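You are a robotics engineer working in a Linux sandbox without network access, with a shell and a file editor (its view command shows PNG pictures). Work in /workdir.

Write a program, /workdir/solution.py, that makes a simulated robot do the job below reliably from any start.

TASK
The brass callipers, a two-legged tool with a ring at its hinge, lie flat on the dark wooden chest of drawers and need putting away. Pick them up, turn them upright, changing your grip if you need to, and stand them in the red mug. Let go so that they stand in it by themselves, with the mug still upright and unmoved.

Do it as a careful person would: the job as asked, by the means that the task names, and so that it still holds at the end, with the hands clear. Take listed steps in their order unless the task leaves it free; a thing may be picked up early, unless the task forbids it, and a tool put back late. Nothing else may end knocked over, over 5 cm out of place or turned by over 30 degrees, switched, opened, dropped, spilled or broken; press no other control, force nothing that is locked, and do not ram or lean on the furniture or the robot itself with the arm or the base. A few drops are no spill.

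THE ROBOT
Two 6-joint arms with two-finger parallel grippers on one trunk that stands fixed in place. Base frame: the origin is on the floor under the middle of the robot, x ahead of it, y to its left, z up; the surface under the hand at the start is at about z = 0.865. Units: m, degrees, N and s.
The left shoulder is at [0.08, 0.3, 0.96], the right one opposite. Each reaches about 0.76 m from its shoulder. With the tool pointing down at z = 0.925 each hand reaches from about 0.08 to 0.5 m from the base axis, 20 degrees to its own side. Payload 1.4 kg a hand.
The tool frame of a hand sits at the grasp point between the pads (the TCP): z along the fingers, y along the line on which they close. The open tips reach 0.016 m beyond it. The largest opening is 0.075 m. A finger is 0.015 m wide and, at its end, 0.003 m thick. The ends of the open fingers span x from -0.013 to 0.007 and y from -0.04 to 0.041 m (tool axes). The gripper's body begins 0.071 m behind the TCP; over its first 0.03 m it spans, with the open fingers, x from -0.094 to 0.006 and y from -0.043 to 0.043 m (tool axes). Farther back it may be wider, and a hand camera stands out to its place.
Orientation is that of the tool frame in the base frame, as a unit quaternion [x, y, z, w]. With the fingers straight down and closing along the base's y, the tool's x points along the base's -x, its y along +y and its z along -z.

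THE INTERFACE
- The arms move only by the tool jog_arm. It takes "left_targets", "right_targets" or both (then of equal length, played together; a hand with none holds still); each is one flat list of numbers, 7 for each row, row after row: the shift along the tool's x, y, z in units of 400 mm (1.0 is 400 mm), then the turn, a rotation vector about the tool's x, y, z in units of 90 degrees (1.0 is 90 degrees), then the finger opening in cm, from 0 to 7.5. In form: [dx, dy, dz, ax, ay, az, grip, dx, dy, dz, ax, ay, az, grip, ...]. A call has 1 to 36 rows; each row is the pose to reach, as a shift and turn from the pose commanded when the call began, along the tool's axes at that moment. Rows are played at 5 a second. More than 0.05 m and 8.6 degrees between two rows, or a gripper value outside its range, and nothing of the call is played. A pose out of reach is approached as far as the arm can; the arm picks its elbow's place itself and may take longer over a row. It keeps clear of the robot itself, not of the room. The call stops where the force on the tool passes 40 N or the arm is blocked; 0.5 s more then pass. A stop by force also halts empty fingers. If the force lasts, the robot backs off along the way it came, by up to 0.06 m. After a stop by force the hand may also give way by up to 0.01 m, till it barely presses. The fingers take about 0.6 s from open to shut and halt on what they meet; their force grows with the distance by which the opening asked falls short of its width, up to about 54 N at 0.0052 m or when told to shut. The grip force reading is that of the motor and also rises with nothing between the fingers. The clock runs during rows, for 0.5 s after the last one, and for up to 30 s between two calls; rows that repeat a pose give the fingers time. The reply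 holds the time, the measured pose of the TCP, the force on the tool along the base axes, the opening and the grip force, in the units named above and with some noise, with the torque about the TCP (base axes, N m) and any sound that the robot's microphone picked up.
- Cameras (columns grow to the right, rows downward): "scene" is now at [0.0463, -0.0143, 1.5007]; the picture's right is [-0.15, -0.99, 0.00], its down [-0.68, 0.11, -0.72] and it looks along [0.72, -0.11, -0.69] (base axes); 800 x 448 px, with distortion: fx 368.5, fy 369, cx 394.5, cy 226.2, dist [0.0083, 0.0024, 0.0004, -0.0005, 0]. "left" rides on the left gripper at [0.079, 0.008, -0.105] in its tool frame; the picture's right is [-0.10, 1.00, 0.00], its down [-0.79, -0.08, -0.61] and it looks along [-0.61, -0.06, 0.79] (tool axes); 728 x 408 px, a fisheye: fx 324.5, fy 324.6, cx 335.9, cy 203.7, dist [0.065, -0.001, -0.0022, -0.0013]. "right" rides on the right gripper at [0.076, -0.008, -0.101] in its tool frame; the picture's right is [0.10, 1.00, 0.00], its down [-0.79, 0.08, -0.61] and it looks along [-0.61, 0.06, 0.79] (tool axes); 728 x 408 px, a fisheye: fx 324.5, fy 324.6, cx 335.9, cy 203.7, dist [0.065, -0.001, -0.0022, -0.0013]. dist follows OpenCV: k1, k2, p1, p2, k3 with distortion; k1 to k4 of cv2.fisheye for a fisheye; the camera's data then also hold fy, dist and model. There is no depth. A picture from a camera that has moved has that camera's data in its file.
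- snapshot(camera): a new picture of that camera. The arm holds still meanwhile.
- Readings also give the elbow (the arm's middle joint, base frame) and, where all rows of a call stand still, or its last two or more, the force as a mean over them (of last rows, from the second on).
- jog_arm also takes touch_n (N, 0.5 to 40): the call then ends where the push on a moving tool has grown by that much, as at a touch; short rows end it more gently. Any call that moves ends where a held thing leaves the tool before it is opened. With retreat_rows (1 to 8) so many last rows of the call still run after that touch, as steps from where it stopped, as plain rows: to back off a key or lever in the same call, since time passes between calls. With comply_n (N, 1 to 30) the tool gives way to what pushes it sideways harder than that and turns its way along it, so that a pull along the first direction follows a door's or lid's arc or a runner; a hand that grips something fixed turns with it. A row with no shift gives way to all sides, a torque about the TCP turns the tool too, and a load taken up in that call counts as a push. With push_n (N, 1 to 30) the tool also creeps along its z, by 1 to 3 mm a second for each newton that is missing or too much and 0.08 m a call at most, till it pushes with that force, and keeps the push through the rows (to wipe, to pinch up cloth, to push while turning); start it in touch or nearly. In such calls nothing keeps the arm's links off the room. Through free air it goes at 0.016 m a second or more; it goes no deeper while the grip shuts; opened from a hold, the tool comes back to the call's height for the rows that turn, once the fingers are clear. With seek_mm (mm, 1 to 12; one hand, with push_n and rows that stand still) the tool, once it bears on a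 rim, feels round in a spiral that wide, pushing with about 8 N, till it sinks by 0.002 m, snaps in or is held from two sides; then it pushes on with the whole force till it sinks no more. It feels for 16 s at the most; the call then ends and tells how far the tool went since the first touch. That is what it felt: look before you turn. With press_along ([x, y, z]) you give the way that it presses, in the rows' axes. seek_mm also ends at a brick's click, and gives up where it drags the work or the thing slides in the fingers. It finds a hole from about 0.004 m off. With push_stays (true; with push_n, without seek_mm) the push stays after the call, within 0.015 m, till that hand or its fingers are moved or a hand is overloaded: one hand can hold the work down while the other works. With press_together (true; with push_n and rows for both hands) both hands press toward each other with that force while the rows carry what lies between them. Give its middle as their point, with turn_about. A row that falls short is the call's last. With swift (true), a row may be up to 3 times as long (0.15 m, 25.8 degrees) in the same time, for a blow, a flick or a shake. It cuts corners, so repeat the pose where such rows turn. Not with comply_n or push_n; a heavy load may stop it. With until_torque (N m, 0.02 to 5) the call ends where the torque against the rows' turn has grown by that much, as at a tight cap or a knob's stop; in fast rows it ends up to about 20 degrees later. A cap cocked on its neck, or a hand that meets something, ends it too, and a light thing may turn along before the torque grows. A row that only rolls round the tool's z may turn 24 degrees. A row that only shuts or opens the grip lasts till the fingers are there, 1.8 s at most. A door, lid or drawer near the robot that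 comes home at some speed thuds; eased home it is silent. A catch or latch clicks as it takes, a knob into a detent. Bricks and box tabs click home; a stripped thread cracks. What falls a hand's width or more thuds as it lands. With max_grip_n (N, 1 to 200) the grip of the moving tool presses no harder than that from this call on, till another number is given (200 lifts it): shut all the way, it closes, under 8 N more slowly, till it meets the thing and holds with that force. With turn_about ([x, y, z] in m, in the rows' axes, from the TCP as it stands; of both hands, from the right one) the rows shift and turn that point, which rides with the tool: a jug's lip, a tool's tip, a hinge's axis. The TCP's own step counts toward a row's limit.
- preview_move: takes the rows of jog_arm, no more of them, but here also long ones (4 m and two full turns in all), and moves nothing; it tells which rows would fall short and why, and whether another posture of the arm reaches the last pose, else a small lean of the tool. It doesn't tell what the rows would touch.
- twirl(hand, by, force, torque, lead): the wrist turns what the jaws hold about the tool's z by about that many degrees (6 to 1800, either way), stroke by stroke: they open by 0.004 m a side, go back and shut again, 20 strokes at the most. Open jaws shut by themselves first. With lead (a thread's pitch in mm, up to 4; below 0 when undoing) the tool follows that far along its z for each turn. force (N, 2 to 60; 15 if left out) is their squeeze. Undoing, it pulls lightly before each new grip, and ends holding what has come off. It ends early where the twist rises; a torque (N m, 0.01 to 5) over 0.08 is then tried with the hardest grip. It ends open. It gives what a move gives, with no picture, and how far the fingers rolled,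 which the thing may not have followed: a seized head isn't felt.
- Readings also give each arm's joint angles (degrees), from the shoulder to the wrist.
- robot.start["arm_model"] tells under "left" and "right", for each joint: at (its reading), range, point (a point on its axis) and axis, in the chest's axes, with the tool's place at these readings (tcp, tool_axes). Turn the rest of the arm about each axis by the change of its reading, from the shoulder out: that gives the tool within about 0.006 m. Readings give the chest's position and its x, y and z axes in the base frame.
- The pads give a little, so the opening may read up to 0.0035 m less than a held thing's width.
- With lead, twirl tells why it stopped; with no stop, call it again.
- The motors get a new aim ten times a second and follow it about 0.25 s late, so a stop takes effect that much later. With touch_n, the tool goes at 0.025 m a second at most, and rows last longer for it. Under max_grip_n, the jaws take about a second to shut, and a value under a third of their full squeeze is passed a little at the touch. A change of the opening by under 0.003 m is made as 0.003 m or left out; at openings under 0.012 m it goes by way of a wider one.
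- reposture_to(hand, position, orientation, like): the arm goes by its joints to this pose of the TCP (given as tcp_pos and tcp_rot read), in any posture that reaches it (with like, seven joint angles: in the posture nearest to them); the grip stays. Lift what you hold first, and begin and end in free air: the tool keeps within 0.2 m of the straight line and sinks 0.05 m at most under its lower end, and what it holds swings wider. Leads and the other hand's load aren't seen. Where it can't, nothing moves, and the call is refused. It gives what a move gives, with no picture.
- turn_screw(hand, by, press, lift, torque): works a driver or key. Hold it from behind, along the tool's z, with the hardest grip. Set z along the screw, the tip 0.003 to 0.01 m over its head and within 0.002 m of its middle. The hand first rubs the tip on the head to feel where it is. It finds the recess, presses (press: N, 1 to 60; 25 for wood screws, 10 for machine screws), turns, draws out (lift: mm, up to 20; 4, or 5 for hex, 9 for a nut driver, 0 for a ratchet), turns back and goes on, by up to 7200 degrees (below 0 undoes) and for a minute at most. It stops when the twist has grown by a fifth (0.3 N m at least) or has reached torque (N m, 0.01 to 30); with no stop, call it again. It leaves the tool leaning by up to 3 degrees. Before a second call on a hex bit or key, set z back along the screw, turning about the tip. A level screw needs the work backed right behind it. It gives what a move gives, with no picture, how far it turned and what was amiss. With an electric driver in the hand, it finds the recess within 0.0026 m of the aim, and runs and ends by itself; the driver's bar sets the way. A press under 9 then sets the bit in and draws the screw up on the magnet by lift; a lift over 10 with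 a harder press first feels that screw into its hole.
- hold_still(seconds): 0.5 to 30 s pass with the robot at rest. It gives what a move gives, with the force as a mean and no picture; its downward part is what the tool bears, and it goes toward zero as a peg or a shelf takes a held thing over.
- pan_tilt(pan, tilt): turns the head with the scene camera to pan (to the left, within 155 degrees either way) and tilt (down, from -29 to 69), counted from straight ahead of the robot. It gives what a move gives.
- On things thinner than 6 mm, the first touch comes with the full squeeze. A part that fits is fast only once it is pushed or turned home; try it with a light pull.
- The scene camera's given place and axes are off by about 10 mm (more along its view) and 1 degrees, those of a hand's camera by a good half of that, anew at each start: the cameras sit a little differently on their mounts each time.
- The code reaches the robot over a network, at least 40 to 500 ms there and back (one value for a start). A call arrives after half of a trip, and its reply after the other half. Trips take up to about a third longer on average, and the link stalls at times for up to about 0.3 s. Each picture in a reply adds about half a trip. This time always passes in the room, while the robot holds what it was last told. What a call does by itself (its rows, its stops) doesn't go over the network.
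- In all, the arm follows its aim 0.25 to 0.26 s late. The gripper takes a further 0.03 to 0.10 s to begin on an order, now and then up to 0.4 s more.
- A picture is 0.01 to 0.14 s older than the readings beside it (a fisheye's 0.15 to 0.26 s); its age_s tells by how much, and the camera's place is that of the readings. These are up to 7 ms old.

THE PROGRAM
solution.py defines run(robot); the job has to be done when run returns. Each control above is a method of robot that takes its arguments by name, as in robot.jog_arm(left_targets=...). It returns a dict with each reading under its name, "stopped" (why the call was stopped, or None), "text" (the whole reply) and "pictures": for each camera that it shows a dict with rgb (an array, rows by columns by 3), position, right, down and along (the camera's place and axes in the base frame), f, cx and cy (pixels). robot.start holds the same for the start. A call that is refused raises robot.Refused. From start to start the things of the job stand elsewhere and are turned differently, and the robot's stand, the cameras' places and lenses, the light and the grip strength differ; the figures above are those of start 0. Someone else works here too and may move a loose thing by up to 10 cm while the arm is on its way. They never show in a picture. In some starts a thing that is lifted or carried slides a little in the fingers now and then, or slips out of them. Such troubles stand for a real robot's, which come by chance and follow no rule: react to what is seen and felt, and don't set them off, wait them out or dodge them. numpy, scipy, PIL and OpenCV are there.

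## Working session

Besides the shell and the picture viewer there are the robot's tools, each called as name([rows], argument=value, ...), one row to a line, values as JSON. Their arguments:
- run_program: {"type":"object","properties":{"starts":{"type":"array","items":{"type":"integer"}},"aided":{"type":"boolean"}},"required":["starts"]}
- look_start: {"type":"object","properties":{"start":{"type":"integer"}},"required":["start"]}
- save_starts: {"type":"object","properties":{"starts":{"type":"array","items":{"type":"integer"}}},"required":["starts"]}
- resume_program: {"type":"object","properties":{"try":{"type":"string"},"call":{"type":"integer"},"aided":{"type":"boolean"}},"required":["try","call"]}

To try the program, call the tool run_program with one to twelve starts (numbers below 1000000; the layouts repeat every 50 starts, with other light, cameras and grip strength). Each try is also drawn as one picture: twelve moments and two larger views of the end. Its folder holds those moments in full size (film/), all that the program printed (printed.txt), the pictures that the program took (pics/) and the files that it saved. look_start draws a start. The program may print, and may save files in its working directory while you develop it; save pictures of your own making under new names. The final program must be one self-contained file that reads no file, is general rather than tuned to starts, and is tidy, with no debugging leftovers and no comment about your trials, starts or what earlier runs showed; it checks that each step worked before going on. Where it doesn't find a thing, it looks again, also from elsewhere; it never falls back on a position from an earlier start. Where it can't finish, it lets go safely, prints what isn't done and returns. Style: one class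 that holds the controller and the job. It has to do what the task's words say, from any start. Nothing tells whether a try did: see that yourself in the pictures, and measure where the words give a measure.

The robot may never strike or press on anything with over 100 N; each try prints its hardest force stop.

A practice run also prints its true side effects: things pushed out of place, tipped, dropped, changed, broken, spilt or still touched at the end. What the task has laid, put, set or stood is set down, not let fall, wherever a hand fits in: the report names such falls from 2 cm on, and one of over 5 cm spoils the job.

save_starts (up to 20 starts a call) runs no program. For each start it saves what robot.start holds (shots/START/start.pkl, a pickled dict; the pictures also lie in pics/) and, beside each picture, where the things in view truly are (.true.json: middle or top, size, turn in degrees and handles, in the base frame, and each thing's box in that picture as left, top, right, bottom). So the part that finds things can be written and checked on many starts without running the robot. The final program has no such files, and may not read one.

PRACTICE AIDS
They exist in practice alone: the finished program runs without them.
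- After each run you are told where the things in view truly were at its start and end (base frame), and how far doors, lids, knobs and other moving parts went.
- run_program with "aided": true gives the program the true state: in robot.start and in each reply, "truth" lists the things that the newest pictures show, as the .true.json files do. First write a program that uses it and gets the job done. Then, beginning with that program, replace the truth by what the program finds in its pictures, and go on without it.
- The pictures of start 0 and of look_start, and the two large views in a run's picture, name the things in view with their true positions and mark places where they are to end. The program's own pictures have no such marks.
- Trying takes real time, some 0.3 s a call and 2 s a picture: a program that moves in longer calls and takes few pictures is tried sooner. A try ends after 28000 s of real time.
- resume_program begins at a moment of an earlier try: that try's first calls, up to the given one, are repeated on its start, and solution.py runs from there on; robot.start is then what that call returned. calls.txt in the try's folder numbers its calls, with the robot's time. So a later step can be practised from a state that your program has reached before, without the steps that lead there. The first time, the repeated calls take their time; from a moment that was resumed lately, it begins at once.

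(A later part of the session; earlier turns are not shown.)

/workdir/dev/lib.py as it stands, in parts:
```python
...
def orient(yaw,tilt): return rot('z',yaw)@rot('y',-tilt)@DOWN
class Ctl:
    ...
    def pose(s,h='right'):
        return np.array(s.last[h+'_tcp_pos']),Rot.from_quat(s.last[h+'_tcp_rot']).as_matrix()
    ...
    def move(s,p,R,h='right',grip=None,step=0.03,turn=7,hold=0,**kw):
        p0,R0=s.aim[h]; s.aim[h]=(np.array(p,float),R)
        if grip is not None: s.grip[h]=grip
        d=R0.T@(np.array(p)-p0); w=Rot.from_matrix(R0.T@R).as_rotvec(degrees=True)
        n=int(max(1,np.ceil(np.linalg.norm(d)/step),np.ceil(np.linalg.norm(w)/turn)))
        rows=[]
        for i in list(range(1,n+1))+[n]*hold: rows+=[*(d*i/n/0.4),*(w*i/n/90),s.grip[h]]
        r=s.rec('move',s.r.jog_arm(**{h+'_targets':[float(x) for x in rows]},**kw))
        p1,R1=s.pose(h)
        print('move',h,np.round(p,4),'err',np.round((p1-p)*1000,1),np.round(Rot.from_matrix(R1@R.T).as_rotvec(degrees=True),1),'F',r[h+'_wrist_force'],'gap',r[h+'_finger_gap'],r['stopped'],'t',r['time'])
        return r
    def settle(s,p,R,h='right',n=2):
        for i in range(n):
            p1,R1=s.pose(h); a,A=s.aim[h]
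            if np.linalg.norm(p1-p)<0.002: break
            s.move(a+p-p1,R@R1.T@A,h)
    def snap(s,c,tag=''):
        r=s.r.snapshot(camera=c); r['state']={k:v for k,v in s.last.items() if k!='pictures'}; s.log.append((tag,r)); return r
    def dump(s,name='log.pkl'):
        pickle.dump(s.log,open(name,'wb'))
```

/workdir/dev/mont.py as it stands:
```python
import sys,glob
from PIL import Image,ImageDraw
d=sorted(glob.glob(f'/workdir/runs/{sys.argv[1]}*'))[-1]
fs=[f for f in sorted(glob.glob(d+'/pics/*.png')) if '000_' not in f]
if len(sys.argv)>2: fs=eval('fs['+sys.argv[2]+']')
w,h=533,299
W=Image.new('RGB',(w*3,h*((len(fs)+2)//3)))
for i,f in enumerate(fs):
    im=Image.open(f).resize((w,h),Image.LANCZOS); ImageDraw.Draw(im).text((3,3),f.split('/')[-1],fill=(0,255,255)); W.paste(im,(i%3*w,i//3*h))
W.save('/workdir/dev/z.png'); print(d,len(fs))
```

View /workdir/dev/z.png

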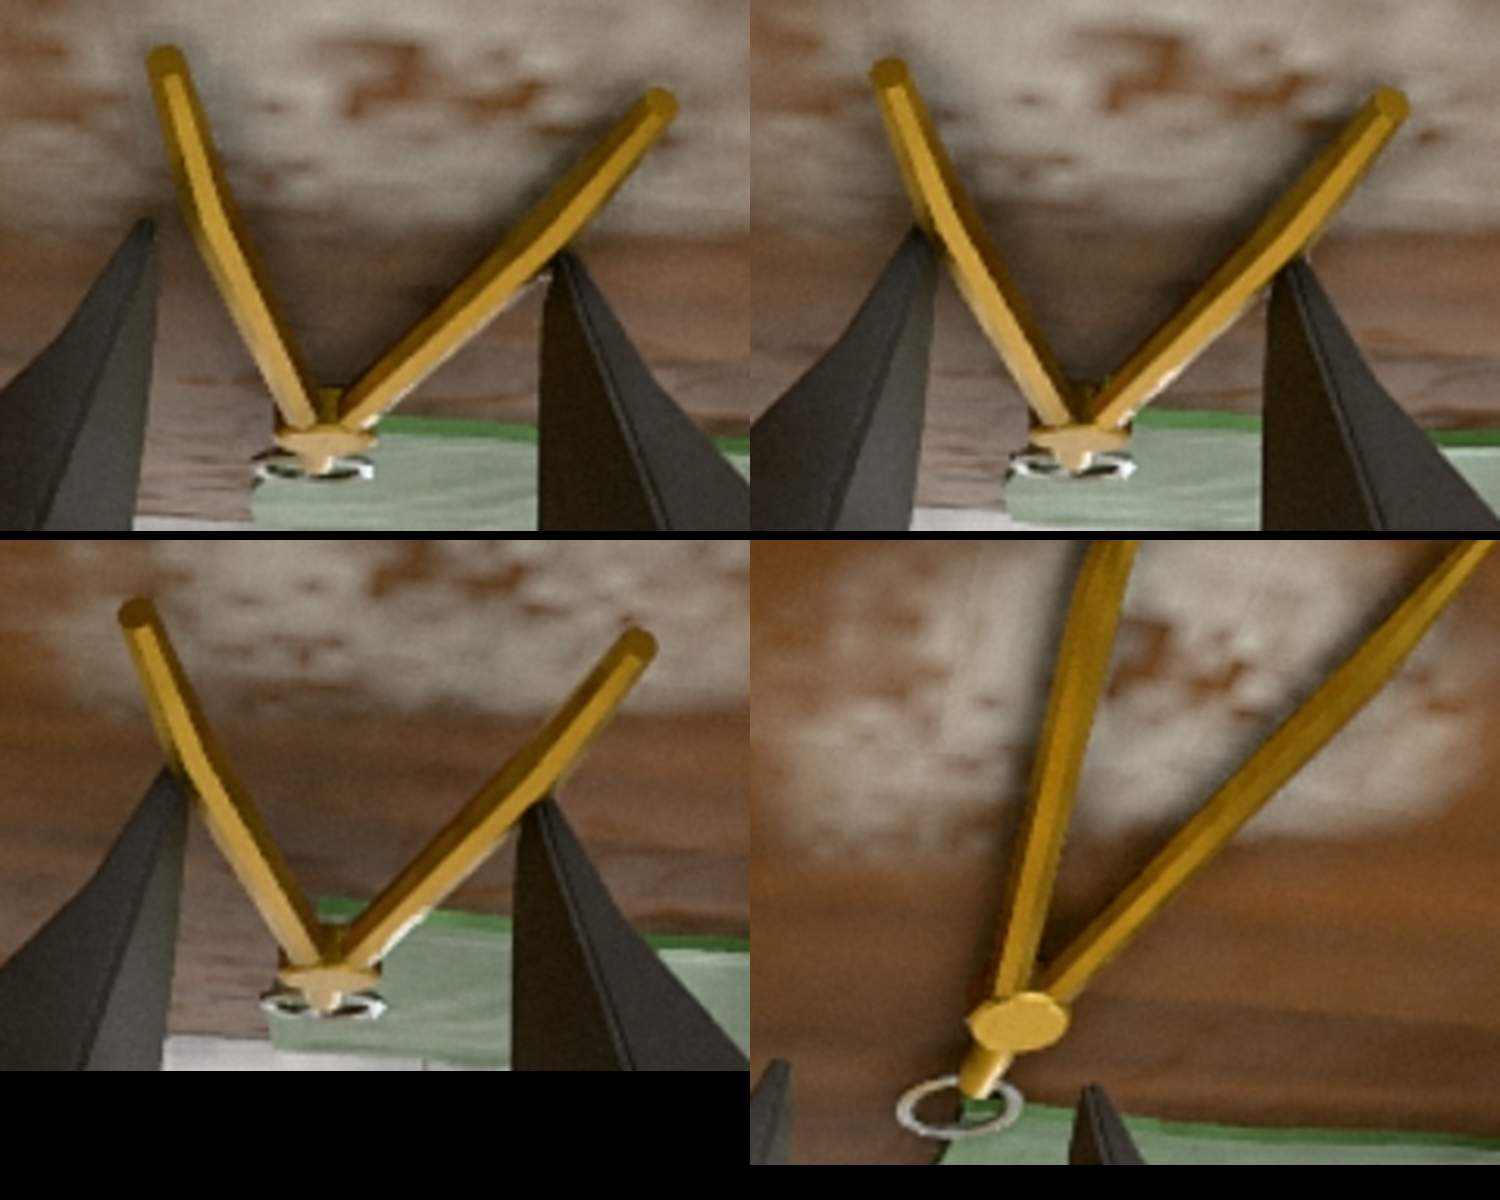

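```bash
cd /workdir; python3 - <<'E'
s=open('dev/lib.py').read()
s=s.replace("        p1,R1=s.pose(h)\n        print(","        p1,R1=s.pose(h)\n        if r['stopped']: s.aim[h]=(p1,R1)\n        print(",1)
open('dev/lib.py','w').write(s)
E
cat > dev/e4.py <<'E'
def thing(r,name):
    for t in r.get('truth',[]):
        if t['name']==name: return t
def show(c,cams=('scene',)):
    for k in cams: r=c.snap(k)
    t=thing(r,'brass map callipers'); print('   truth',t and {k:t[k] for k in t if k not in('name','box','size')})
    return t
def run(robot):
    c=Ctl(robot)
    t=thing(robot.start,'brass map callipers'); cc=np.array(t['centre'])
    p,R=c.pose()
    c.move(p+[0,0,0.08],R)
    for F,tilt,st in ((20,35,0.06),(200,35,0.06),(200,25,0.08)):
        print('== F',F,tilt,st)
        yaw=t['yaw']+90; ax=np.array([np.cos(np.radians(yaw)),np.sin(np.radians(yaw)),0]); cc=np.array(t['centre'])
        R=orient(yaw,tilt); g=cc+(st-0.095)*ax; g[2]=0.865
        tcp=g-R[:,2]*0.016
        c.move(tcp+[-0.03,0,0.05],R,grip=6.5)
        c.move(tcp+[0,0,0.018],R); c.settle(tcp+[0,0,0.018],R,n=1)
        a,A=c.aim['right']; c.move([a[0],a[1],tcp[2]-0.008],A,step=0.008)
        a,A=c.aim['right']
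        r=c.move(a,A,grip=0,hold=5,max_grip_n=F); print(r['right_grip_force'])
        ok=True
        for d,y in (([-0.02,0,0.055],0),([-0.08,-0.06,0.055],25),([-0.05,0,0.06],0),([-0.08,-0.06,0.06],25),([-0.03,0,0.04],0)):
            r=c.move(tcp+d,orient(yaw+y,tilt),step=0.02)
            if r['stopped']: ok=False;break
        show(c,('right',))
        if ok: c.move(tcp+[-0.03,0,-0.004],R,step=0.008)
        a,A=c.aim['right']; c.move(a,A,grip=6.5,hold=3)
        c.move(a+[-0.02,0,0.06],A)
        t=show(c,('right',))
E
cat dev/lib.py dev/e4.py > solution.py
```

```text
(no output)
```

run_program(starts=[4,3,5], aided=true)

```text
start 4: the program ran to its end; ended at 52 s after 36 calls; force stops 0; side effects: none; picture: runs/007_start4/film.png
truly, at the start (base frame, m): brass map callipers middle [0.623, -0.02, 0.872], turned -90.0 degrees; red mug top [0.487, 0.204, 0.872], turned -129.0 degrees; magnifying glass middle [0.54, -0.22, 0.874], turned -90.0 degrees; wax tin middle [0.53, -0.42, 0.876], turned -90.0 degrees; mug middle [0.476, 0.19, 0.912], turned -129.0 degrees; plan chest paper drawer middle [0.578, -0.19, 0.754], slid to 0.0 (shut 0.0, open 0.344); duster middle [0.53, -0.55, 0.88]; polishing pad middle [0.68, -0.42, 0.88]; plan chest prints drawer middle [0.578, -0.19, 0.632], slid to 0.0 (shut 0.0, open 0.344); book middle [0.652, 0.403, 0.9], turned -90.0 degrees; book middle [0.656, 0.432, 0.901], turned -90.0 degrees; book middle [0.662, 0.493, 0.911], turned -90.0 degrees; book middle [0.68, 0.463, 0.918], turned -90.0 degrees; wax drawer middle [0.776, -0.3, 1.071], slid to -0.0 (shut 0.0, open 0.104); book middle [0.657, 0.547, 0.893], turned -90.0 degrees; plan chest railways drawer middle [0.578, -0.19,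 0.51], slid to 0.0 (shut 0.0, open 0.344)
truly, at the end (base frame, m): brass map callipers middle [0.533, -0.021, 0.87], turned -84.0 degrees; red mug top [0.487, 0.204, 0.872], turned -129.0 degrees; mug middle [0.476, 0.19, 0.912], turned -129.0 degrees; magnifying glass middle [0.54, -0.22, 0.874], turned -90.0 degrees; plan chest paper drawer middle [0.578, -0.19, 0.754], slid to 0.0 (shut 0.0, open 0.344); pressing felt middle [0.781, 0.098, 0.868], its own corners [[0.678, 0.232, 0.868], [0.674, -0.025, 0.868], [0.876, -0.032, 0.868], [0.881, 0.224, 0.868]], 100% lying open; plan chest prints drawer middle [0.578, -0.19, 0.632], slid to 0.0 (shut 0.0, open 0.344); thread drawer middle [0.776, -0.169, 1.071], slid to 0.0 (shut 0.0, open 0.104); book middle [0.652, 0.403, 0.9], turned -90.0 degrees; book middle [0.656, 0.432, 0.901], turned -90.0 degrees; wax tin middle [0.53, -0.42, 0.876], turned -90.0 degrees; corners drawer middle [0.776, -0.169, 1.162], slid to -0.0 (shut 0.0, open 0.104); book middle [0.662, 0.493, 0.911], turned -90.0 degrees; book middle [0.68, 0.463, 0.918], turned -90.0 degrees; wax drawer middle [0.776, -0.3, 1.071], slid to -0.0 (shut 0.0, open 0.104); book middle [0.657, 0.547, 0.893], turned -90.0 degrees
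truly, parts that move: plan chest paper drawer slides from 0 (shut) to 344 (open) mm: 0 at the start, 0 to 0 on the way, 0 at the end; plan chest prints drawer slides from 0 (shut) to 344 (open) mm: 0 at the start, 0 to 0 on the way, 0 at the end; wax drawer slides from 0 (shut) to 104 (open) mm: -0 at the start, -0 to -0 on the way, -0 at the end; plan chest railways drawer slides from 0 (shut) to 344 (open) mm: 0 at the start, 0 to 0 on the way, 0 at the end; thread drawer slides from 0 (shut) to 104 (open) mm: 0 at the start, 0 to 0 on the way, 0 at the end; cord drawer slides from 0 (shut) to 104 (open) mm: -0 at the start, -0 to -0 on the way, -0 at the end; corners drawer slides from 0 (shut) to 104 (open) mm: -0 at the start, -0 to -0 on the way, -0 at the end; chalk drawer slides from 0 (shut) to 104 (open) mm: -0 at the start, -0 to -0 on the way, -0 at the end
.5
move right [ 0.5513 -0.0202  0.8701] err [ 2.7  0.1 13.9] [ 0.1 -1.5 -0.1] F [-4.5, -2.1, 2.0] gap 0.0437 None t 25.6
59.2
move right [ 0.5288 -0.0192  0.9331] err [-0.8 -2.9 -7.4] [-0.7  0.7  0.1] F [2.2, -0.7, -1.0] gap 0.0 stopped in row 4 (right hand): the held thing left the tool; the commanded pose is now the measured one t 27.9
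   truth {'centre': [0.56, -0.023, 0.87], 'yaw': -89.0, 'tilt': 90, 'foot_top_z': [0.864, 0.875]}
move right [ 0.528  -0.0221  0.9257] err [ 0.8 -1.2 -0.4] [ 0.   0.1 -0.1] F [0.4, 1.0, 0.3] gap 0.065 None t 30.9
move right [ 0.508  -0.0221  0.9857] err [  2.1   0.3 -11.5] [-0.3  1.   0.3] F [0.0, -1.2, -2.9] gap 0.065 None t 32.2
   truth {'centre': [0.56, -0.023, 0.87], 'yaw': -89.0, 'tilt': 90, 'foot_top_z': [0.864, 0.875]}
== F 200 25 0.08
move right [ 0.5082 -0.0234  0.9295] err [1.6 1.1 3.7] [ 0.4 -0.8 -0.2] F [-0.6, 1.2, 1.2] gap 0.065 None t 33.6
move right [ 0.5382 -0.0234  0.8975] err [0.2 0.2 3.8] [ 0.3 -0.5 -0.2] F [1.9, 2.1, 0.4] gap 0.065 None t 34.6
move right [ 0.5381 -0.0236  0.8937] err [0.7 1.8 5.2] [ 0.6 -0.7 -0.1] F [-3.3, -3.3, 1.3] gap 0.065 None t 35.5
move right [ 0.5381 -0.0236  0.8715] err [ 0.5  1.  13.3] [ 0.4 -0.5 -0.1] F [5.0, 4.5, 5.8] gap 0.065 None t 36.8
move right [ 0.5381 -0.0236  0.8715] err [ 1.1 -5.3 12.5] [-0.8 -0.7 -0.4] F [-2.2, -2.1, 4.3] gap 0.0372 None t 38.9
58.7
move right [ 0.5182 -0.0234  0.9345] err [  1.6  -4.3 -14.6] [-1.3  1.2 -0.1] F [-2.7, -3.5, -4.0] gap 0.0369 None t 40.4
move right [ 0.4582 -0.0834  0.9345] err [-0.9  0.4 -7.2] [-0.7  0.9 -0.3] F [8.2, 4.5, 1.7] gap 0.0369 None t 42.1
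move right [ 0.4882 -0.0234  0.9395] err [-0.2 -2.4  0.1] [0.3 0.4 0.2] F [-11.4, -9.5, -5.4] gap 0.0369 None t 43.5
move right [ 0.4582 -0.0834  0.9395] err [-1.4  0.3 -8.3] [-0.6  1.1 -0.3] F [6.1, 4.0, 1.4] gap 0.0369 None t 45.0
move right [ 0.5082 -0.0234  0.9195] err [-0.6 -1.2  1.2] [0.3 0.  0.4] F [-10.8, -8.3, -4.0] gap 0.0369 None t 46.7
   truth {'centre': [0.53, -0.023, 0.907], 'yaw': -85.0, 'tilt': 90, 'foot_top_z': [0.9, 0.913]}
move right [ 0.5082 -0.0234  0.8755] err [3.  0.9 8.7] [ 0.7 -0.6  0.2] F [-3.4, -2.3, 2.1] gap 0.0369 None t 48.9
move right [ 0.5082 -0.0234  0.8755] err [ 4.   9.3 10.4] [ 1.9 -1.7  0.5] F [3.5, 3.0, 4.5] gap 0.065 None t 50.6
move right [ 0.4882 -0.0234  0.9355] err [  1.8  -1.5 -10.5] [-0.2  0.8  0. ] F [-1.1, -1.6, -1.9] gap 0.065 None t 51.9
   truth {'centre': [0.533, -0.021, 0.87], 'yaw': -84.0, 'tilt': 90, 'foot_top_z': [0.864, 0.875]}

start 3: the program ran to its end; ended at 39 s after 31 calls; force stops 0; side effects: none; picture: runs/007_start3/film.png
truly, at the start (base frame, m): brass map callipers middle [0.623, -0.12, 0.872], turned -90.0 degrees; red mug top [0.564, 0.09, 0.872], turned -103.0 degrees; magnifying glass middle [0.54, -0.32, 0.874], turned -90.0 degrees; plan chest paper drawer middle [0.578, -0.29, 0.754], slid to 0.0 (shut 0.0, open 0.344); book middle [0.652, 0.303, 0.9], turned -90.0 degrees; wax tin middle [0.53, -0.52, 0.876], turned -90.0 degrees; book middle [0.656, 0.332, 0.901], turned -90.0 degrees; mug middle [0.56, 0.073, 0.912], turned -103.0 degrees; book middle [0.662, 0.393, 0.911], turned -90.0 degrees; book middle [0.68, 0.363, 0.918], turned -90.0 degrees; book middle [0.657, 0.447, 0.893], turned -90.0 degrees; book middle [0.685, 0.419, 0.914], turned -90.0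 degrees; plan chest prints drawer middle [0.578, -0.29, 0.632], slid to 0.0 (shut 0.0, open 0.344); book middle [0.66, 0.473, 0.891], turned -90.0 degrees; book middle [0.663, 0.507, 0.901], turned -90.0 degrees; book middle [0.675, 0.491, 0.911], turned -90.0 degrees
truly, at the end (base frame, m): brass map callipers middle [0.522, -0.122, 0.87], turned -88.0 degrees; red mug top [0.564, 0.09, 0.872], turned -103.0 degrees; mug middle [0.56, 0.073, 0.912], turned -103.0 degrees; magnifying glass middle [0.54, -0.32, 0.874], turned -90.0 degrees; book middle [0.652, 0.303, 0.9], turned -90.0 degrees; book middle [0.656, 0.332, 0.901], turned -90.0 degrees; book middle [0.662, 0.393, 0.911], turned -90.0 degrees; book middle [0.68, 0.363, 0.918], turned -90.0 degrees; plan chest paper drawer middle [0.578, -0.29, 0.754], slid to 0.0 (shut 0.0, open 0.344); book middle [0.657, 0.447, 0.893], turned -90.0 degrees; book middle [0.685, 0.419, 0.914], turned -90.0 degrees; book middle [0.66, 0.473, 0.891], turned -90.0 degrees; pressing felt middle [0.781, -0.002, 0.868], its own corners [[0.678, 0.132, 0.868], [0.674, -0.125, 0.868], [0.876, -0.132, 0.868], [0.881, 0.124, 0.868]], 100% lying open; thread drawer middle [0.776, -0.269, 1.071], slid to 0.0 (shut 0.0, open 0.104); book middle [0.663, 0.507, 0.901], turned -90.0 degrees; book middle [0.675, 0.491, 0.911], turned -90.0 degrees
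truly, parts that move: plan chest paper drawer slides from 0 (shut) to 344 (open) mm: 0 at the start, 0 to 0 on the way, 0 at the end; plan chest prints drawer slides from 0 (shut) to 344 (open) mm: 0 at the start, 0 to 0 on the way, 0 at the end; thread drawer slides from 0 (shut) to 104 (open) mm: 0 at the start, 0 to 0 on the way, 0 at the end
 0.06
move right [ 0.5218 -0.1222  0.9281] err [-0.2  1.  -3.7] [-0.3  0.7  0.4] F [6.4, 2.9, 3.0] gap 0.065 None t 17.0
move right [ 0.5518 -0.1222  0.8961] err [-3.5  1.   2.7] [-0.3 -0.2 -0. ] F [2.4, 1.8, 1.2] gap 0.065 None t 18.2
move right [ 0.5554 -0.1233  0.8934] err [-4.   1.2  3.3] [-0.5 -0.3 -0.1] F [-3.8, -2.0, 0.6] gap 0.065 None t 18.9
move right [ 0.5554 -0.1233  0.8701] err [ 0.8  3.  10.6] [ 0.2 -0.9  0.3] F [-0.4, 0.4, 2.5] gap 0.065 None t 20.1
move right [ 0.5554 -0.1233  0.8701] err [ 2.6  3.9 11.3] [ 0.6 -1.5  0.3] F [-1.0, -0.6, 3.0] gap 0.0423 None t 22.3
59.3
move right [ 0.5318 -0.1222  0.9331] err [-2.8 -0.6 -9.8] [-0.4  1.1  0.3] F [0.0, -0.2, -0.1] gap 0.0 stopped in row 4 (right hand): the held thing left the tool; the commanded pose is now the measured one t 24.6
   truth {'centre': [0.558, -0.115, 0.87], 'yaw': -85.0, 'tilt': 90, 'foot_top_z': [0.864, 0.875]}
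move right [ 0.529  -0.1228  0.9233] err [-0.1 -0.2  0. ] [-0.1  0.1 -0. ] F [-2.8, -1.1, -1.1] gap 0.0652 None t 26.4
move right [ 0.509  -0.1228  0.9833] err [ 1.5 -0.4 -6.9] [-0.2  0.9  0.3] F [0.4, -0.7, -2.6] gap 0.0652 None t 27.6
   truth {'centre': [0.558, -0.115, 0.87], 'yaw': -85.0, 'tilt': 90, 'foot_top_z': [0.864, 0.875]}
== F 200 25 0.08
move right [ 0.5063 -0.1169  0.9295] err [-1.   1.8  2.3] [-0.2 -0.6 -0.1] F [-6.6, -2.5, -2.5] gap 0.0652 None t 28.7
move right [ 0.5363 -0.1169  0.8975] err [-2.1  0.5  3.9] [-0.3  0.  -0. ] F [-6.2, -2.1, -2.7] gap 0.0652 None t 29.9
move right [ 0.5384 -0.1174  0.8936] err [-1.8  1.3  4.9] [-0.4 -0.1 -0.2] F [-4.3, -1.1, 0.5] gap 0.0652 None t 30.7
move right [ 0.5384 -0.1174  0.8715] err [ 2.   2.1 10.4] [-0.  -1.  -0.2] F [4.6, 2.6, 3.8] gap 0.0652 None t 31.9
move right [ 0.5384 -0.1174  0.8715] err [ 2.   2.6 10.1] [ 0.3 -0.9 -0.1] F [2.6, 1.8, 3.3] gap 0.035 None t 33.9
58.7
move right [ 0.5163 -0.1169  0.9345] err [ -0.   -1.1 -11.5] [-0.2  1.2  0.1] F [-0.3, -0.4, -0.6] gap 0.0 stopped in row 4 (right hand): the held thing left the tool; the commanded pose is now the measured one t 36.0
   truth {'centre': [0.522, -0.122, 0.87], 'yaw': -88.0, 'tilt': 90, 'foot_top_z': [0.864, 0.875]}
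move right [ 0.5163 -0.118   0.923 ] err [-0.2 -0.1  0. ] [ 0.   0.1 -0.1] F [0.1, 0.0, -1.1] gap 0.065 None t 37.9
move right [ 0.4963 -0.118   0.983 ] err [-0.2 -0.4 -7.4] [-0.2  0.9  0.1] F [-0.4, -1.1, -3.7] gap 0.065 None t 39.1
   truth {'centre': [0.522, -0.122, 0.87], 'yaw': -88.0, 'tilt': 90, 'foot_top_z': [0.864, 0.875]}

start 5: the program ran to its end; ended at 50 s after 38 calls; force stops 0; side effects: none; picture: runs/007_start5/film.png
truly, at the start (base frame, m): brass map callipers middle [0.573, -0.07, 0.872], turned -90.0 degrees; red mug top [0.518, 0.141, 0.872], turned -156.0 degrees; magnifying glass middle [0.49, -0.27, 0.874], turned -90.0 degrees; wax tin middle [0.48, -0.47, 0.876], turned -90.0 degrees; plan chest paper drawer middle [0.528, -0.24, 0.754], slid to 0.0 (shut 0.0, open 0.344); mug middle [0.502, 0.134, 0.912], turned -156.0 degrees; book middle [0.602, 0.353, 0.9], turned -90.0 degrees; book middle [0.606, 0.382, 0.901], turned -90.0 degrees; book middle [0.612, 0.443, 0.911], turned -90.0 degrees; book middle [0.63, 0.413, 0.918], turned -90.0 degrees; polishing pad middle [0.63, -0.47, 0.88]; book middle [0.607, 0.497, 0.893], turned -90.0 degrees; plan chest prints drawer middle [0.528, -0.24, 0.632], slid to 0.0 (shut 0.0, open 0.344); book middle [0.635, 0.469, 0.914], turned -90.0 degrees; book middle [0.61, 0.523, 0.891], turned -90.0 degrees; duster middle [0.48, -0.6, 0.88]
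truly, at the end (base frame, m): brass map callipers middle [0.414, -0.089, 0.87], turned -105.0 degrees; red mug top [0.518, 0.141, 0.872], turned -156.0 degrees; mug middle [0.502, 0.134, 0.912], turned -156.0 degrees; book middle [0.602, 0.353, 0.9], turned -90.0 degrees; book middle [0.606, 0.382, 0.901], turned -90.0 degrees; magnifying glass middle [0.49, -0.27, 0.874], turned -90.0 degrees; book middle [0.612, 0.443, 0.911], turned -90.0 degrees; book middle [0.63, 0.413, 0.918], turned -90.0 degrees; plan chest paper drawer middle [0.528, -0.24, 0.754], slid to 0.0 (shut 0.0, open 0.344); book middle [0.607, 0.497, 0.893], turned -90.0 degrees; book middle [0.635, 0.469, 0.914], turned -90.0 degrees; book middle [0.61, 0.523, 0.891], turned -90.0 degrees; book middle [0.625, 0.541, 0.911], turned -90.0 degrees; book middle [0.613, 0.557, 0.901], turned -90.0 degrees; book middle [0.608, 0.584, 0.904], turned -90.0 degrees; plan chest prints drawer middle [0.528, -0.24, 0.632], slid to 0.0 (shut 0.0, open 0.344)
truly, parts that move: plan chest paper drawer slides from 0 (shut) to 344 (open) mm: 0 at the start, 0 to 0 on the way, 0 at the end; plan chest prints drawer slides from 0 (shut) to 344 (open) mm: 0 at the start, 0 to 0 on the way, 0 at the end; thread drawer slides from 0 (shut) to 104 (open) mm: 0 at the start, 0 to 0 on the way, 0 at the end
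e right [ 0.4079 -0.1377  0.9331] err [-1.7 -0.2 -4.2] [-0.2  0.8 -0.3] F [6.4, 3.4, 0.3] gap 0.0413 None t 25.7
move right [ 0.4379 -0.0777  0.9381] err [-0.3 -2.   2.9] [ 0.4 -0.3  0.2] F [0.4, -0.3, 1.1] gap 0.0 stopped in row 4 (right hand): the held thing left the tool; the commanded pose is now the measured one t 27.6
   truth {'centre': [0.45, -0.084, 0.87], 'yaw': -103.0, 'tilt': 90, 'foot_top_z': [0.864, 0.875]}
move right [ 0.4376 -0.0797  0.941 ] err [0.1 0.  0. ] [-0.1  0.  -0. ] F [-1.1, -0.9, -0.4] gap 0.065 None t 29.5
move right [ 0.4176 -0.0797  1.001 ] err [-0.8 -0.3 -7.1] [-0.4  1.   0.2] F [-3.1, -3.9, -4.0] gap 0.065 None t 30.7
   truth {'centre': [0.45, -0.084, 0.87], 'yaw': -103.0, 'tilt': 90, 'foot_top_z': [0.864, 0.875]}
== F 200 25 0.08
move right [ 0.3988 -0.0791  0.9295] err [1.8 0.5 5.3] [ 0.  -0.8  0.3] F [3.9, 3.2, 2.1] gap 0.065 None t 32.0
move right [ 0.4288 -0.0791  0.8975] err [-3.8 -1.   1.6] [-0.2  0.  -0.3] F [-4.8, -3.4, -0.3] gap 0.065 None t 33.0
move right [ 0.4326 -0.0781  0.8959] err [-3.1 -0.8  1.5] [-0.2  0.1 -0.3] F [-4.3, -2.7, -1.6] gap 0.065 None t 33.7
move right [ 0.4326 -0.0781  0.8715] err [ 1.3  2.5 13.6] [ 0.5 -0.9 -0.1] F [1.6, 1.5, 6.7] gap 0.0646 None t 35.1
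move right [ 0.4326 -0.0781  0.8715] err [ 3.4  4.7 13.2] [ 1.  -1.2 -0.1] F [-1.2, -0.3, 3.4] gap 0.0347 None t 37.1
51.5
move right [ 0.4088 -0.0791  0.9345] err [-1.5 -1.4 -9.1] [-0.5  1.5  0.4] F [-2.3, -1.3, -4.5] gap 0.0343 None t 38.5
move right [ 0.3488 -0.1391  0.9345] err [-1.6  1.  -2.5] [-0.7  0.7 -0.3] F [4.3, 4.4, 0.3] gap 0.0343 None t 40.1
move right [ 0.3788 -0.0791  0.9395] err [-2.7 -0.5 -0.6] [0.1 0.4 0.2] F [-0.9, -1.9, -0.2] gap 0.0343 None t 41.5
move right [ 0.3488 -0.1391  0.9395] err [-1.4  1.  -3.1] [-0.7  0.9 -0.4] F [4.3, 3.7, -0.6] gap 0.0343 None t 42.9
move right [ 0.3988 -0.0791  0.9195] err [-2.7 -1.5 -0.6] [-0.   0.6  0. ] F [-4.2, -4.2, -3.4] gap 0.0343 None t 44.5
   truth {'centre': [0.412, -0.091, 0.903], 'yaw': -105.0, 'tilt': 91, 'foot_top_z': [0.896, 0.911]}
move right [ 0.3988 -0.0791  0.8755] err [-0.1  0.8  9.4] [0.4 0.1 0. ] F [-0.4, 0.2, 5.5] gap 0.0347 None t 46.4
move right [ 0.3988 -0.0791  0.8755] err [-2.8 -9.3 11.4] [-1.6  0.7 -0.2] F [-0.4, -1.9, 2.3] gap 0.0643 None t 48.5
move right [ 0.3788 -0.0791  0.9355] err [-0.3 -3.5 -7. ] [-1.   0.6  0.2] F [-2.5, -3.2, -4.5] gap 0.0646 None t 49.6
   truth {'centre': [0.414, -0.089, 0.87], 'yaw': -105.0, 'tilt': 90, 'foot_top_z': [0.864, 0.875]}
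```

```bash
cd /workdir; for d in runs/00[789]*; do echo $d; cat $d/printed.txt | sed 's/.*\] gap/gap/' | cut -c1-100 | awk '/^gap/ && /None/{printf "%s ",$2;next}{print}'; done
```

```text
runs/007_start3
0.075 == F 20 35 0.06
0.065 0.065 0.065 0.065 0.0431 16.0
gap 0.0123 stopped in row 4 (right hand): the held thing left the tool; the commanded pose is now th
   truth {'centre': [0.596, -0.123, 0.87], 'yaw': -91.0, 'tilt': 89, 'foot_top_z': [0.864, 0.877]}
0.065 0.065    truth {'centre': [0.596, -0.123, 0.87], 'yaw': -91.0, 'tilt': 89, 'foot_top_z': [0.864, 0.877]}
== F 200 35 0.06
0.065 0.065 0.065 0.065 0.0423 59.3
gap 0.0 stopped in row 4 (right hand): the held thing left the tool; the commanded pose is now the m
   truth {'centre': [0.558, -0.115, 0.87], 'yaw': -85.0, 'tilt': 90, 'foot_top_z': [0.864, 0.875]}
0.0652 0.0652    truth {'centre': [0.558, -0.115, 0.87], 'yaw': -85.0, 'tilt': 90, 'foot_top_z': [0.864, 0.875]}
== F 200 25 0.08
0.0652 0.0652 0.0652 0.0652 0.035 58.7
gap 0.0 stopped in row 4 (right hand): the held thing left the tool; the commanded pose is now the m
   truth {'centre': [0.522, -0.122, 0.87], 'yaw': -88.0, 'tilt': 90, 'foot_top_z': [0.864, 0.875]}
0.065 0.065    truth {'centre': [0.522, -0.122, 0.87], 'yaw': -88.0, 'tilt': 90, 'foot_top_z': [0.864, 0.875]}
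runs/007_start4
0.0749 == F 20 35 0.06
0.065 0.065 0.065 0.065 0.0445 17.3
gap 0.0141 stopped in row 4 (right hand): the held thing left the tool; the commanded pose is now th
   truth {'centre': [0.593, -0.02, 0.87], 'yaw': -91.0, 'tilt': 89, 'foot_top_z': [0.864, 0.877]}
0.0654 0.0654    truth {'centre': [0.593, -0.02, 0.87], 'yaw': -91.0, 'tilt': 89, 'foot_top_z': [0.864, 0.877]}
== F 200 35 0.06
0.0654 0.0654 0.0654 0.0654 0.0437 59.2
gap 0.0 stopped in row 4 (right hand): the held thing left the tool; the commanded pose is now the m
   truth {'centre': [0.56, -0.023, 0.87], 'yaw': -89.0, 'tilt': 90, 'foot_top_z': [0.864, 0.875]}
0.065 0.065    truth {'centre': [0.56, -0.023, 0.87], 'yaw': -89.0, 'tilt': 90, 'foot_top_z': [0.864, 0.875]}
== F 200 25 0.08
0.065 0.065 0.065 0.065 0.0372 58.7
0.0369 0.0369 0.0369 0.0369 0.0369    truth {'centre': [0.53, -0.023, 0.907], 'yaw': -85.0, 'tilt': 90, 'foot_top_z': [0.9, 0.913]}
0.0369 0.065 0.065    truth {'centre': [0.533, -0.021, 0.87], 'yaw': -84.0, 'tilt': 90, 'foot_top_z': [0.864, 0.875]}
runs/007_start5
0.075 == F 20 35 0.06
0.065 0.065 0.065 0.0648 0.0429 20.0
gap 0.0124 stopped in row 4 (right hand): the held thing left the tool; the commanded pose is now th
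   truth {'centre': [0.532, -0.08, 0.87], 'yaw': -93.0, 'tilt': 90, 'foot_top_z': [0.864, 0.875]}
0.065 0.065    truth {'centre': [0.532, -0.08, 0.87], 'yaw': -93.0, 'tilt': 90, 'foot_top_z': [0.864, 0.875]}
== F 200 35 0.06
0.065 0.065 0.065 0.0648 0.0415 50.5
0.0413 0.0413 gap 0.0 stopped in row 4 (right hand): the held thing left the tool; the commanded pose is now the m
   truth {'centre': [0.45, -0.084, 0.87], 'yaw': -103.0, 'tilt': 90, 'foot_top_z': [0.864, 0.875]}
0.065 0.065    truth {'centre': [0.45, -0.084, 0.87], 'yaw': -103.0, 'tilt': 90, 'foot_top_z': [0.864, 0.875]}
== F 200 25 0.08
0.065 0.065 0.065 0.0646 0.0347 51.5
0.0343 0.0343 0.0343 0.0343 0.0343    truth {'centre': [0.412, -0.091, 0.903], 'yaw': -105.0, 'tilt': 91, 'foot_top_z': [0.896, 0.911]}
0.0347 0.0643 0.0646    truth {'centre': [0.414, -0.089, 0.87], 'yaw': -105.0, 'tilt': 90, 'foot_top_z': [0.864, 0.875]}
```

```bash
cd /workdir; python3 - <<'E'
s=open('dev/lib.py').read()
s=s.replace("DOWN=","LOG=open('log.txt','w')\ndef print(*a): LOG.write(' '.join(str(x) for x in a)+'\\n'); LOG.flush()\nDOWN=",1)
open('dev/lib.py','w').write(s)
E
cat > dev/e5.py <<'E'
def thing(r,name):
    for t in r.get('truth',[]):
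        if t['name']==name: return t
def show(c,cams=('scene',)):
    for k in cams: r=c.snap(k)
    t=thing(r,'brass map callipers'); print('   truth',t and {k:t[k] for k in t if k not in('name','box','size')})
    return t
def run(robot):
    try: go(robot)
    finally: C.dump()
def go(robot):
    global C
    C=c=Ctl(robot)
    t=thing(robot.start,'brass map callipers'); cc=np.array(t['centre']); c0=cc.copy(); mug=np.array(thing(robot.start,'red mug')['top'])
    p,R=c.pose()
    c.move(p+[0,0,0.08],R)
    tilt=32
    R=orient(0,tilt); g=cc+[0.06-0.095,0,0]; g[2]=0.865
    tcp=g-R[:,2]*0.016
    c.move(tcp+[-0.03,0,0.05],R,grip=6.5)
    c.move(tcp+[0,0,0.018],R); c.settle(tcp+[0,0,0.018],R,n=1)
    a,A=c.aim['right']; c.move([a[0],a[1],tcp[2]-0.006],A,step=0.008)
    a,A=c.aim['right']
    r=c.move(a,A,grip=0,hold=5,max_grip_n=25); print(r['right_grip_force'])
    for u,v,y,tl in ((-0.11,-0.02,15,32),(-0.16,-0.08,45,32),(-0.175,-0.14,62,32)):
        R=orient(y,tl); tcp=np.array([c0[0]+u,c0[1]+v,0.865])-R[:,2]*0.016
        r=c.move(tcp+[0,0,-0.004],R,step=0.012,turn=4)
        if r['stopped']: return
    show(c,('right',))
    a,A=c.aim['right']; c.move(a+[0,0,0.006],A,grip=5.5,hold=3)
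    c.move(a+[0,0,0.06],A)
    t=show(c,('right',))
    yaw=t['yaw']+90; ax=np.array([np.cos(np.radians(yaw)),np.sin(np.radians(yaw)),0])
    h=np.array(t['centre'])+0.040*ax; h[2]=0.865
    R=orient(yaw,0); tcp=h-R[:,2]*0.016
    c.move(tcp+[0,0,0.045]-0.07*ax,R,grip=4); show(c,('right',))
    c.move(tcp+[0,0,0.02],R); c.settle(tcp+[0,0,0.02],R,n=1)
    show(c,('right',))
    a,A=c.aim['right']; c.move([a[0],a[1],tcp[2]-0.008],A,step=0.008)
    show(c,('right',))
    a,A=c.aim['right']
    r=c.move(a,A,grip=0,hold=3,max_grip_n=200); print(r['right_grip_force'])
    show(c,('right',))
    if c.move(tcp+[-0.005,0,0.045],R,step=0.01)['stopped']: return
    show(c,('right',))
    if c.move([c0[0]-0.06,c0[1]-0.03,1.04],orient(30,85))['stopped']: return
    show(c,('right','scene'))
    az=np.degrees(np.arctan2(mug[1]+0.3,mug[0]-0.06))
    R=orient(az,88); T=np.array([mug[0],mug[1],0.96+0.135+0.025])
    if c.move(T+[-0.05,-0.08,0],R)['stopped']: return
    p,Rl=c.pose('left'); c.move([0.25,0.3,0.98],Rl,'left')
    c.move([0.30,0.32,1.03],orient(-40,45),'left')
    show(c,('left',))
    c.move(T,R); c.settle(T,R)
    show(c,('right','left','scene'))
E
cat dev/lib.py dev/e5.py > solution.py
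```

```text
(no output)
```

run_program(starts=[4], aided=true)

```text
start 4: the program ran to its end; ended at 45 s after 37 calls; force stops 0; side effects: none; picture: runs/008_start4/film.png
truly, at the start (base frame, m): brass map callipers middle [0.623, -0.02, 0.872], turned -90.0 degrees; red mug top [0.487, 0.204, 0.872], turned -129.0 degrees; magnifying glass middle [0.54, -0.22, 0.874], turned -90.0 degrees; wax tin middle [0.53, -0.42, 0.876], turned -90.0 degrees; mug middle [0.476, 0.19, 0.912], turned -129.0 degrees; plan chest paper drawer middle [0.578, -0.19, 0.754], slid to 0.0 (shut 0.0, open 0.344); duster middle [0.53, -0.55, 0.88]; polishing pad middle [0.68, -0.42, 0.88]; plan chest prints drawer middle [0.578, -0.19, 0.632], slid to 0.0 (shut 0.0, open 0.344); book middle [0.652, 0.403, 0.9], turned -90.0 degrees; book middle [0.656, 0.432, 0.901], turned -90.0 degrees; book middle [0.662, 0.493, 0.911], turned -90.0 degrees; book middle [0.68, 0.463, 0.918], turned -90.0 degrees; wax drawer middle [0.776, -0.3, 1.071], slid to -0.0 (shut 0.0, open 0.104); book middle [0.657, 0.547, 0.893], turned -90.0 degrees; plan chest railways drawer middle [0.578, -0.19, 0.51], slid to 0.0 (shut 0.0, open 0.344)
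truly, at the end (base frame, m): brass map callipers middle [0.465, -0.121, 0.87], turned -30.0 degrees; red mug top [0.487, 0.204, 0.872], turned -129.0 degrees; mug middle [0.476, 0.19, 0.912], turned -129.0 degrees; book middle [0.659, 0.405, 1.27], turned -90.0 degrees; book middle [0.677, 0.431, 1.272], turned -90.0 degrees; book middle [0.652, 0.403, 0.9], turned -90.0 degrees; book middle [0.662, 0.463, 1.258], turned -90.0 degrees; book middle [0.656, 0.432, 0.901], turned -90.0 degrees; book middle [0.658, 0.493, 1.258], turned -90.0 degrees; book middle [0.68, 0.463, 0.918], turned -90.0 degrees; book middle [0.671, 0.522, 1.264], turned -90.0 degrees; book middle [0.662, 0.493, 0.911], turned -90.0 degrees; pressing felt middle [0.781, 0.098, 0.868], its own corners [[0.678, 0.232, 0.868], [0.674, -0.025, 0.868], [0.876, -0.032, 0.868], [0.881, 0.224, 0.868]], 100% lying open; book middle [0.685, 0.519, 0.914], turned -90.0 degrees; book middle [0.674, 0.553, 1.274], turned -90.0 degrees; book middle [0.661, 0.58, 1.276], turned -90.0 degrees
truly, parts that move: plan chest paper drawer slides from 0 (shut) to 344 (open) mm: 0 at the start, 0 to 0 on the way, 0 at the end; plan chest prints drawer slides from 0 (shut) to 344 (open) mm: 0 at the start, 0 to 0 on the way, 0 at the end; wax drawer slides from 0 (shut) to 104 (open) mm: -0 at the start, -0 to -0 on the way, -0 at the end; plan chest railways drawer slides from 0 (shut) to 344 (open) mm: 0 at the start, 0 to 0 on the way, 0 at the end; thread drawer slides from 0 (shut) to 104 (open) mm: 0 at the start, 0 to 0 on the way, 0 at the end; cord drawer slides from 0 (shut) to 104 (open) mm: -0 at the start, -0 to -0 on the way, -0 at the end; corners drawer slides from 0 (shut) to 104 (open) mm: -0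 at the start, -0 to -0 on the way, -0 at the end; chalk drawer slides from 0 (shut) to 104 (open) mm: -0 at the start, -0 to -0 on the way, -0 at the end
```

```bash
cd /workdir; cat runs/008_start4/log.txt | cut -c6-150; python3 dev/mont.py 008
```

```text
right [ 0.3979 -0.2997  0.9656] err [-0.6 -0.2 -5.3] [-0.   0.9 -0. ] F [-3.1, -0.7, -2.2] gap 0.0749 None t 1.2
right [ 0.5495 -0.02    0.9286] err [ 0.1 -1.6  4.7] [ 0.3 -0.   0.1] F [-11.7, -8.5, -2.6] gap 0.065 None t 4.2
right [ 0.5795 -0.02    0.8966] err [ 0.8  2.3 12.6] [ 1.  -1.6 -0.3] F [-4.4, -1.3, 2.0] gap 0.065 None t 5.2
right [ 0.5787 -0.0223  0.8839] err [-0.3  3.3 18.6] [ 1.6 -2.2 -0.5] F [-2.0, 0.2, 0.3] gap 0.065 None t 6.1
right [ 0.5787 -0.0223  0.8726] err [-0.3  2.8 11.6] [ 1.1 -1.5 -0.5] F [0.0, 1.1, 0.5] gap 0.065 None t 7.2
right [ 0.5787 -0.0223  0.8726] err [-0.4  2.2 12.3] [ 1.  -2.  -0.5] F [2.4, 1.7, 0.6] gap 0.0452 None t 10.1

right [ 0.5048 -0.0422  0.8746] err [5.5 1.3 9.5] [ 1.2 -2.5 -0.9] F [8.1, 5.2, 1.0] gap 0.0452 None t 12.3
right [ 0.457  -0.106   0.8746] err [2.9 6.8 7.2] [ 1.6 -2.1 -0.4] F [7.5, 2.6, -0.3] gap 0.0448 None t 14.6
right [ 0.444  -0.1675  0.8746] err [2.6 6.5 5.9] [ 1.9 -2.2 -0.4] F [1.0, 1.7, 0.0] gap 0.0448 None t 16.5
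uth {'centre': [0.466, -0.121, 0.87], 'yaw': -29.0, 'tilt': 90, 'foot_top_z': [0.864, 0.877]}
right [ 0.444  -0.1675  0.8806] err [-3.3  3.7 -0.1] [ 1.5 -1.1 -0.5] F [1.1, 1.1, -2.6] gap 0.0547 None t 18.2
right [ 0.444  -0.1675  0.9346] err [-5.9  2.5 -0.5] [ 1.4 -0.7 -0.4] F [0.2, 1.2, -3.0] gap 0.0547 None t 19.4
uth {'centre': [0.465, -0.121, 0.87], 'yaw': -30.0, 'tilt': 90, 'foot_top_z': [0.864, 0.875]}
right [ 0.45  -0.147  0.926] err [-4.6 -0.4  8.5] [ 1.5 -1.9 -0.3] F [-9.6, -5.0, -3.0] gap 0.0399 None t 21.3
uth {'centre': [0.465, -0.121, 0.87], 'yaw': -30.0, 'tilt': 90, 'foot_top_z': [0.864, 0.875]}
right [ 0.485  -0.0864  0.901 ] err [-7.8 -9.  15. ] [ 1.6 -2.1 -0.3] F [-3.4, -2.1, -0.9] gap 0.0399 None t 22.9
right [ 0.4928 -0.0773  0.886 ] err [-15.6 -17.7  27.9] [ 3.2 -4.2 -0.4] F [0.4, -0.8, 0.8] gap 0.0399 None t 23.8
uth {'centre': [0.465, -0.121, 0.87], 'yaw': -30.0, 'tilt': 90, 'foot_top_z': [0.864, 0.875]}
right [ 0.4928 -0.0773  0.873 ] err [-15.4 -17.   23.2] [ 2.8 -3.5 -0.4] F [-9.2, -6.5, -1.9] gap 0.0399 None t 25.2
uth {'centre': [0.465, -0.121, 0.87], 'yaw': -30.0, 'tilt': 90, 'foot_top_z': [0.864, 0.875]}
right [ 0.4928 -0.0773  0.873 ] err [-15.5 -17.2  24.4] [ 2.7 -3.6 -0.3] F [-5.2, -2.9, -1.5] gap 0.0 None t 27.2

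uth {'centre': [0.465, -0.121, 0.87], 'yaw': -30.0, 'tilt': 90, 'foot_top_z': [0.864, 0.875]}
right [ 0.48   -0.0864  0.926 ] err [-17.8 -17.3  15.4] [ 2.2 -3.2 -0.1] F [-1.0, -0.2, -1.1] gap 0.0 None t 29.4
uth {'centre': [0.465, -0.121, 0.87], 'yaw': -30.0, 'tilt': 90, 'foot_top_z': [0.864, 0.875]}
right [ 0.563 -0.05   1.04 ] err [-26.4 -25.5  36.8] [ 2.5 -4.7 -0.2] F [1.3, 0.3, 2.7] gap 0.0 None t 33.0
uth {'centre': [0.465, -0.121, 0.87], 'yaw': -30.0, 'tilt': 90, 'foot_top_z': [0.864, 0.875]}
right [0.437 0.124 1.12 ] err [-31.2 -28.5  29. ] [ 3.4 -3.7 -0.4] F [-2.0, -4.6, -3.3] gap 0.0 None t 36.0
left [0.25 0.3  0.98] err [-0.3  0.2 -2.4] [ 0.   0.8 -0.1] F [-1.3, 1.4, -2.6] gap 0.0749 None t 37.5
left [0.3  0.32 1.03] err [ 0.3 -0.4  1.4] [ 0.2  0.1 -0.1] F [-0.3, -1.7, 0.0] gap 0.0749 None t 40.0
uth {'centre': [0.465, -0.121, 0.87], 'yaw': -30.0, 'tilt': 90, 'foot_top_z': [0.864, 0.875]}
right [0.487 0.204 1.12 ] err [-30.9 -30.1  38.7] [ 3.4 -3.7 -0.5] F [-5.4, -6.4, -1.6] gap 0.0 None t 41.8
right [0.5179 0.2341 1.0813] err [-31.  -26.   42.1] [ 3.1 -4.3 -0.4] F [-9.0, -8.3, -3.5] gap 0.0 None t 43.0
right [0.518  0.23   1.0779] err [-27.8 -24.9  44. ] [ 3.  -4.6 -0.6] F [-1.3, -1.1, 0.8] gap 0.0 None t 43.9
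uth {'centre': [0.465, -0.121, 0.87], 'yaw': -30.0, 'tilt': 90, 'foot_top_z': [0.864, 0.875]}
/workdir/runs/008_start4 13
```

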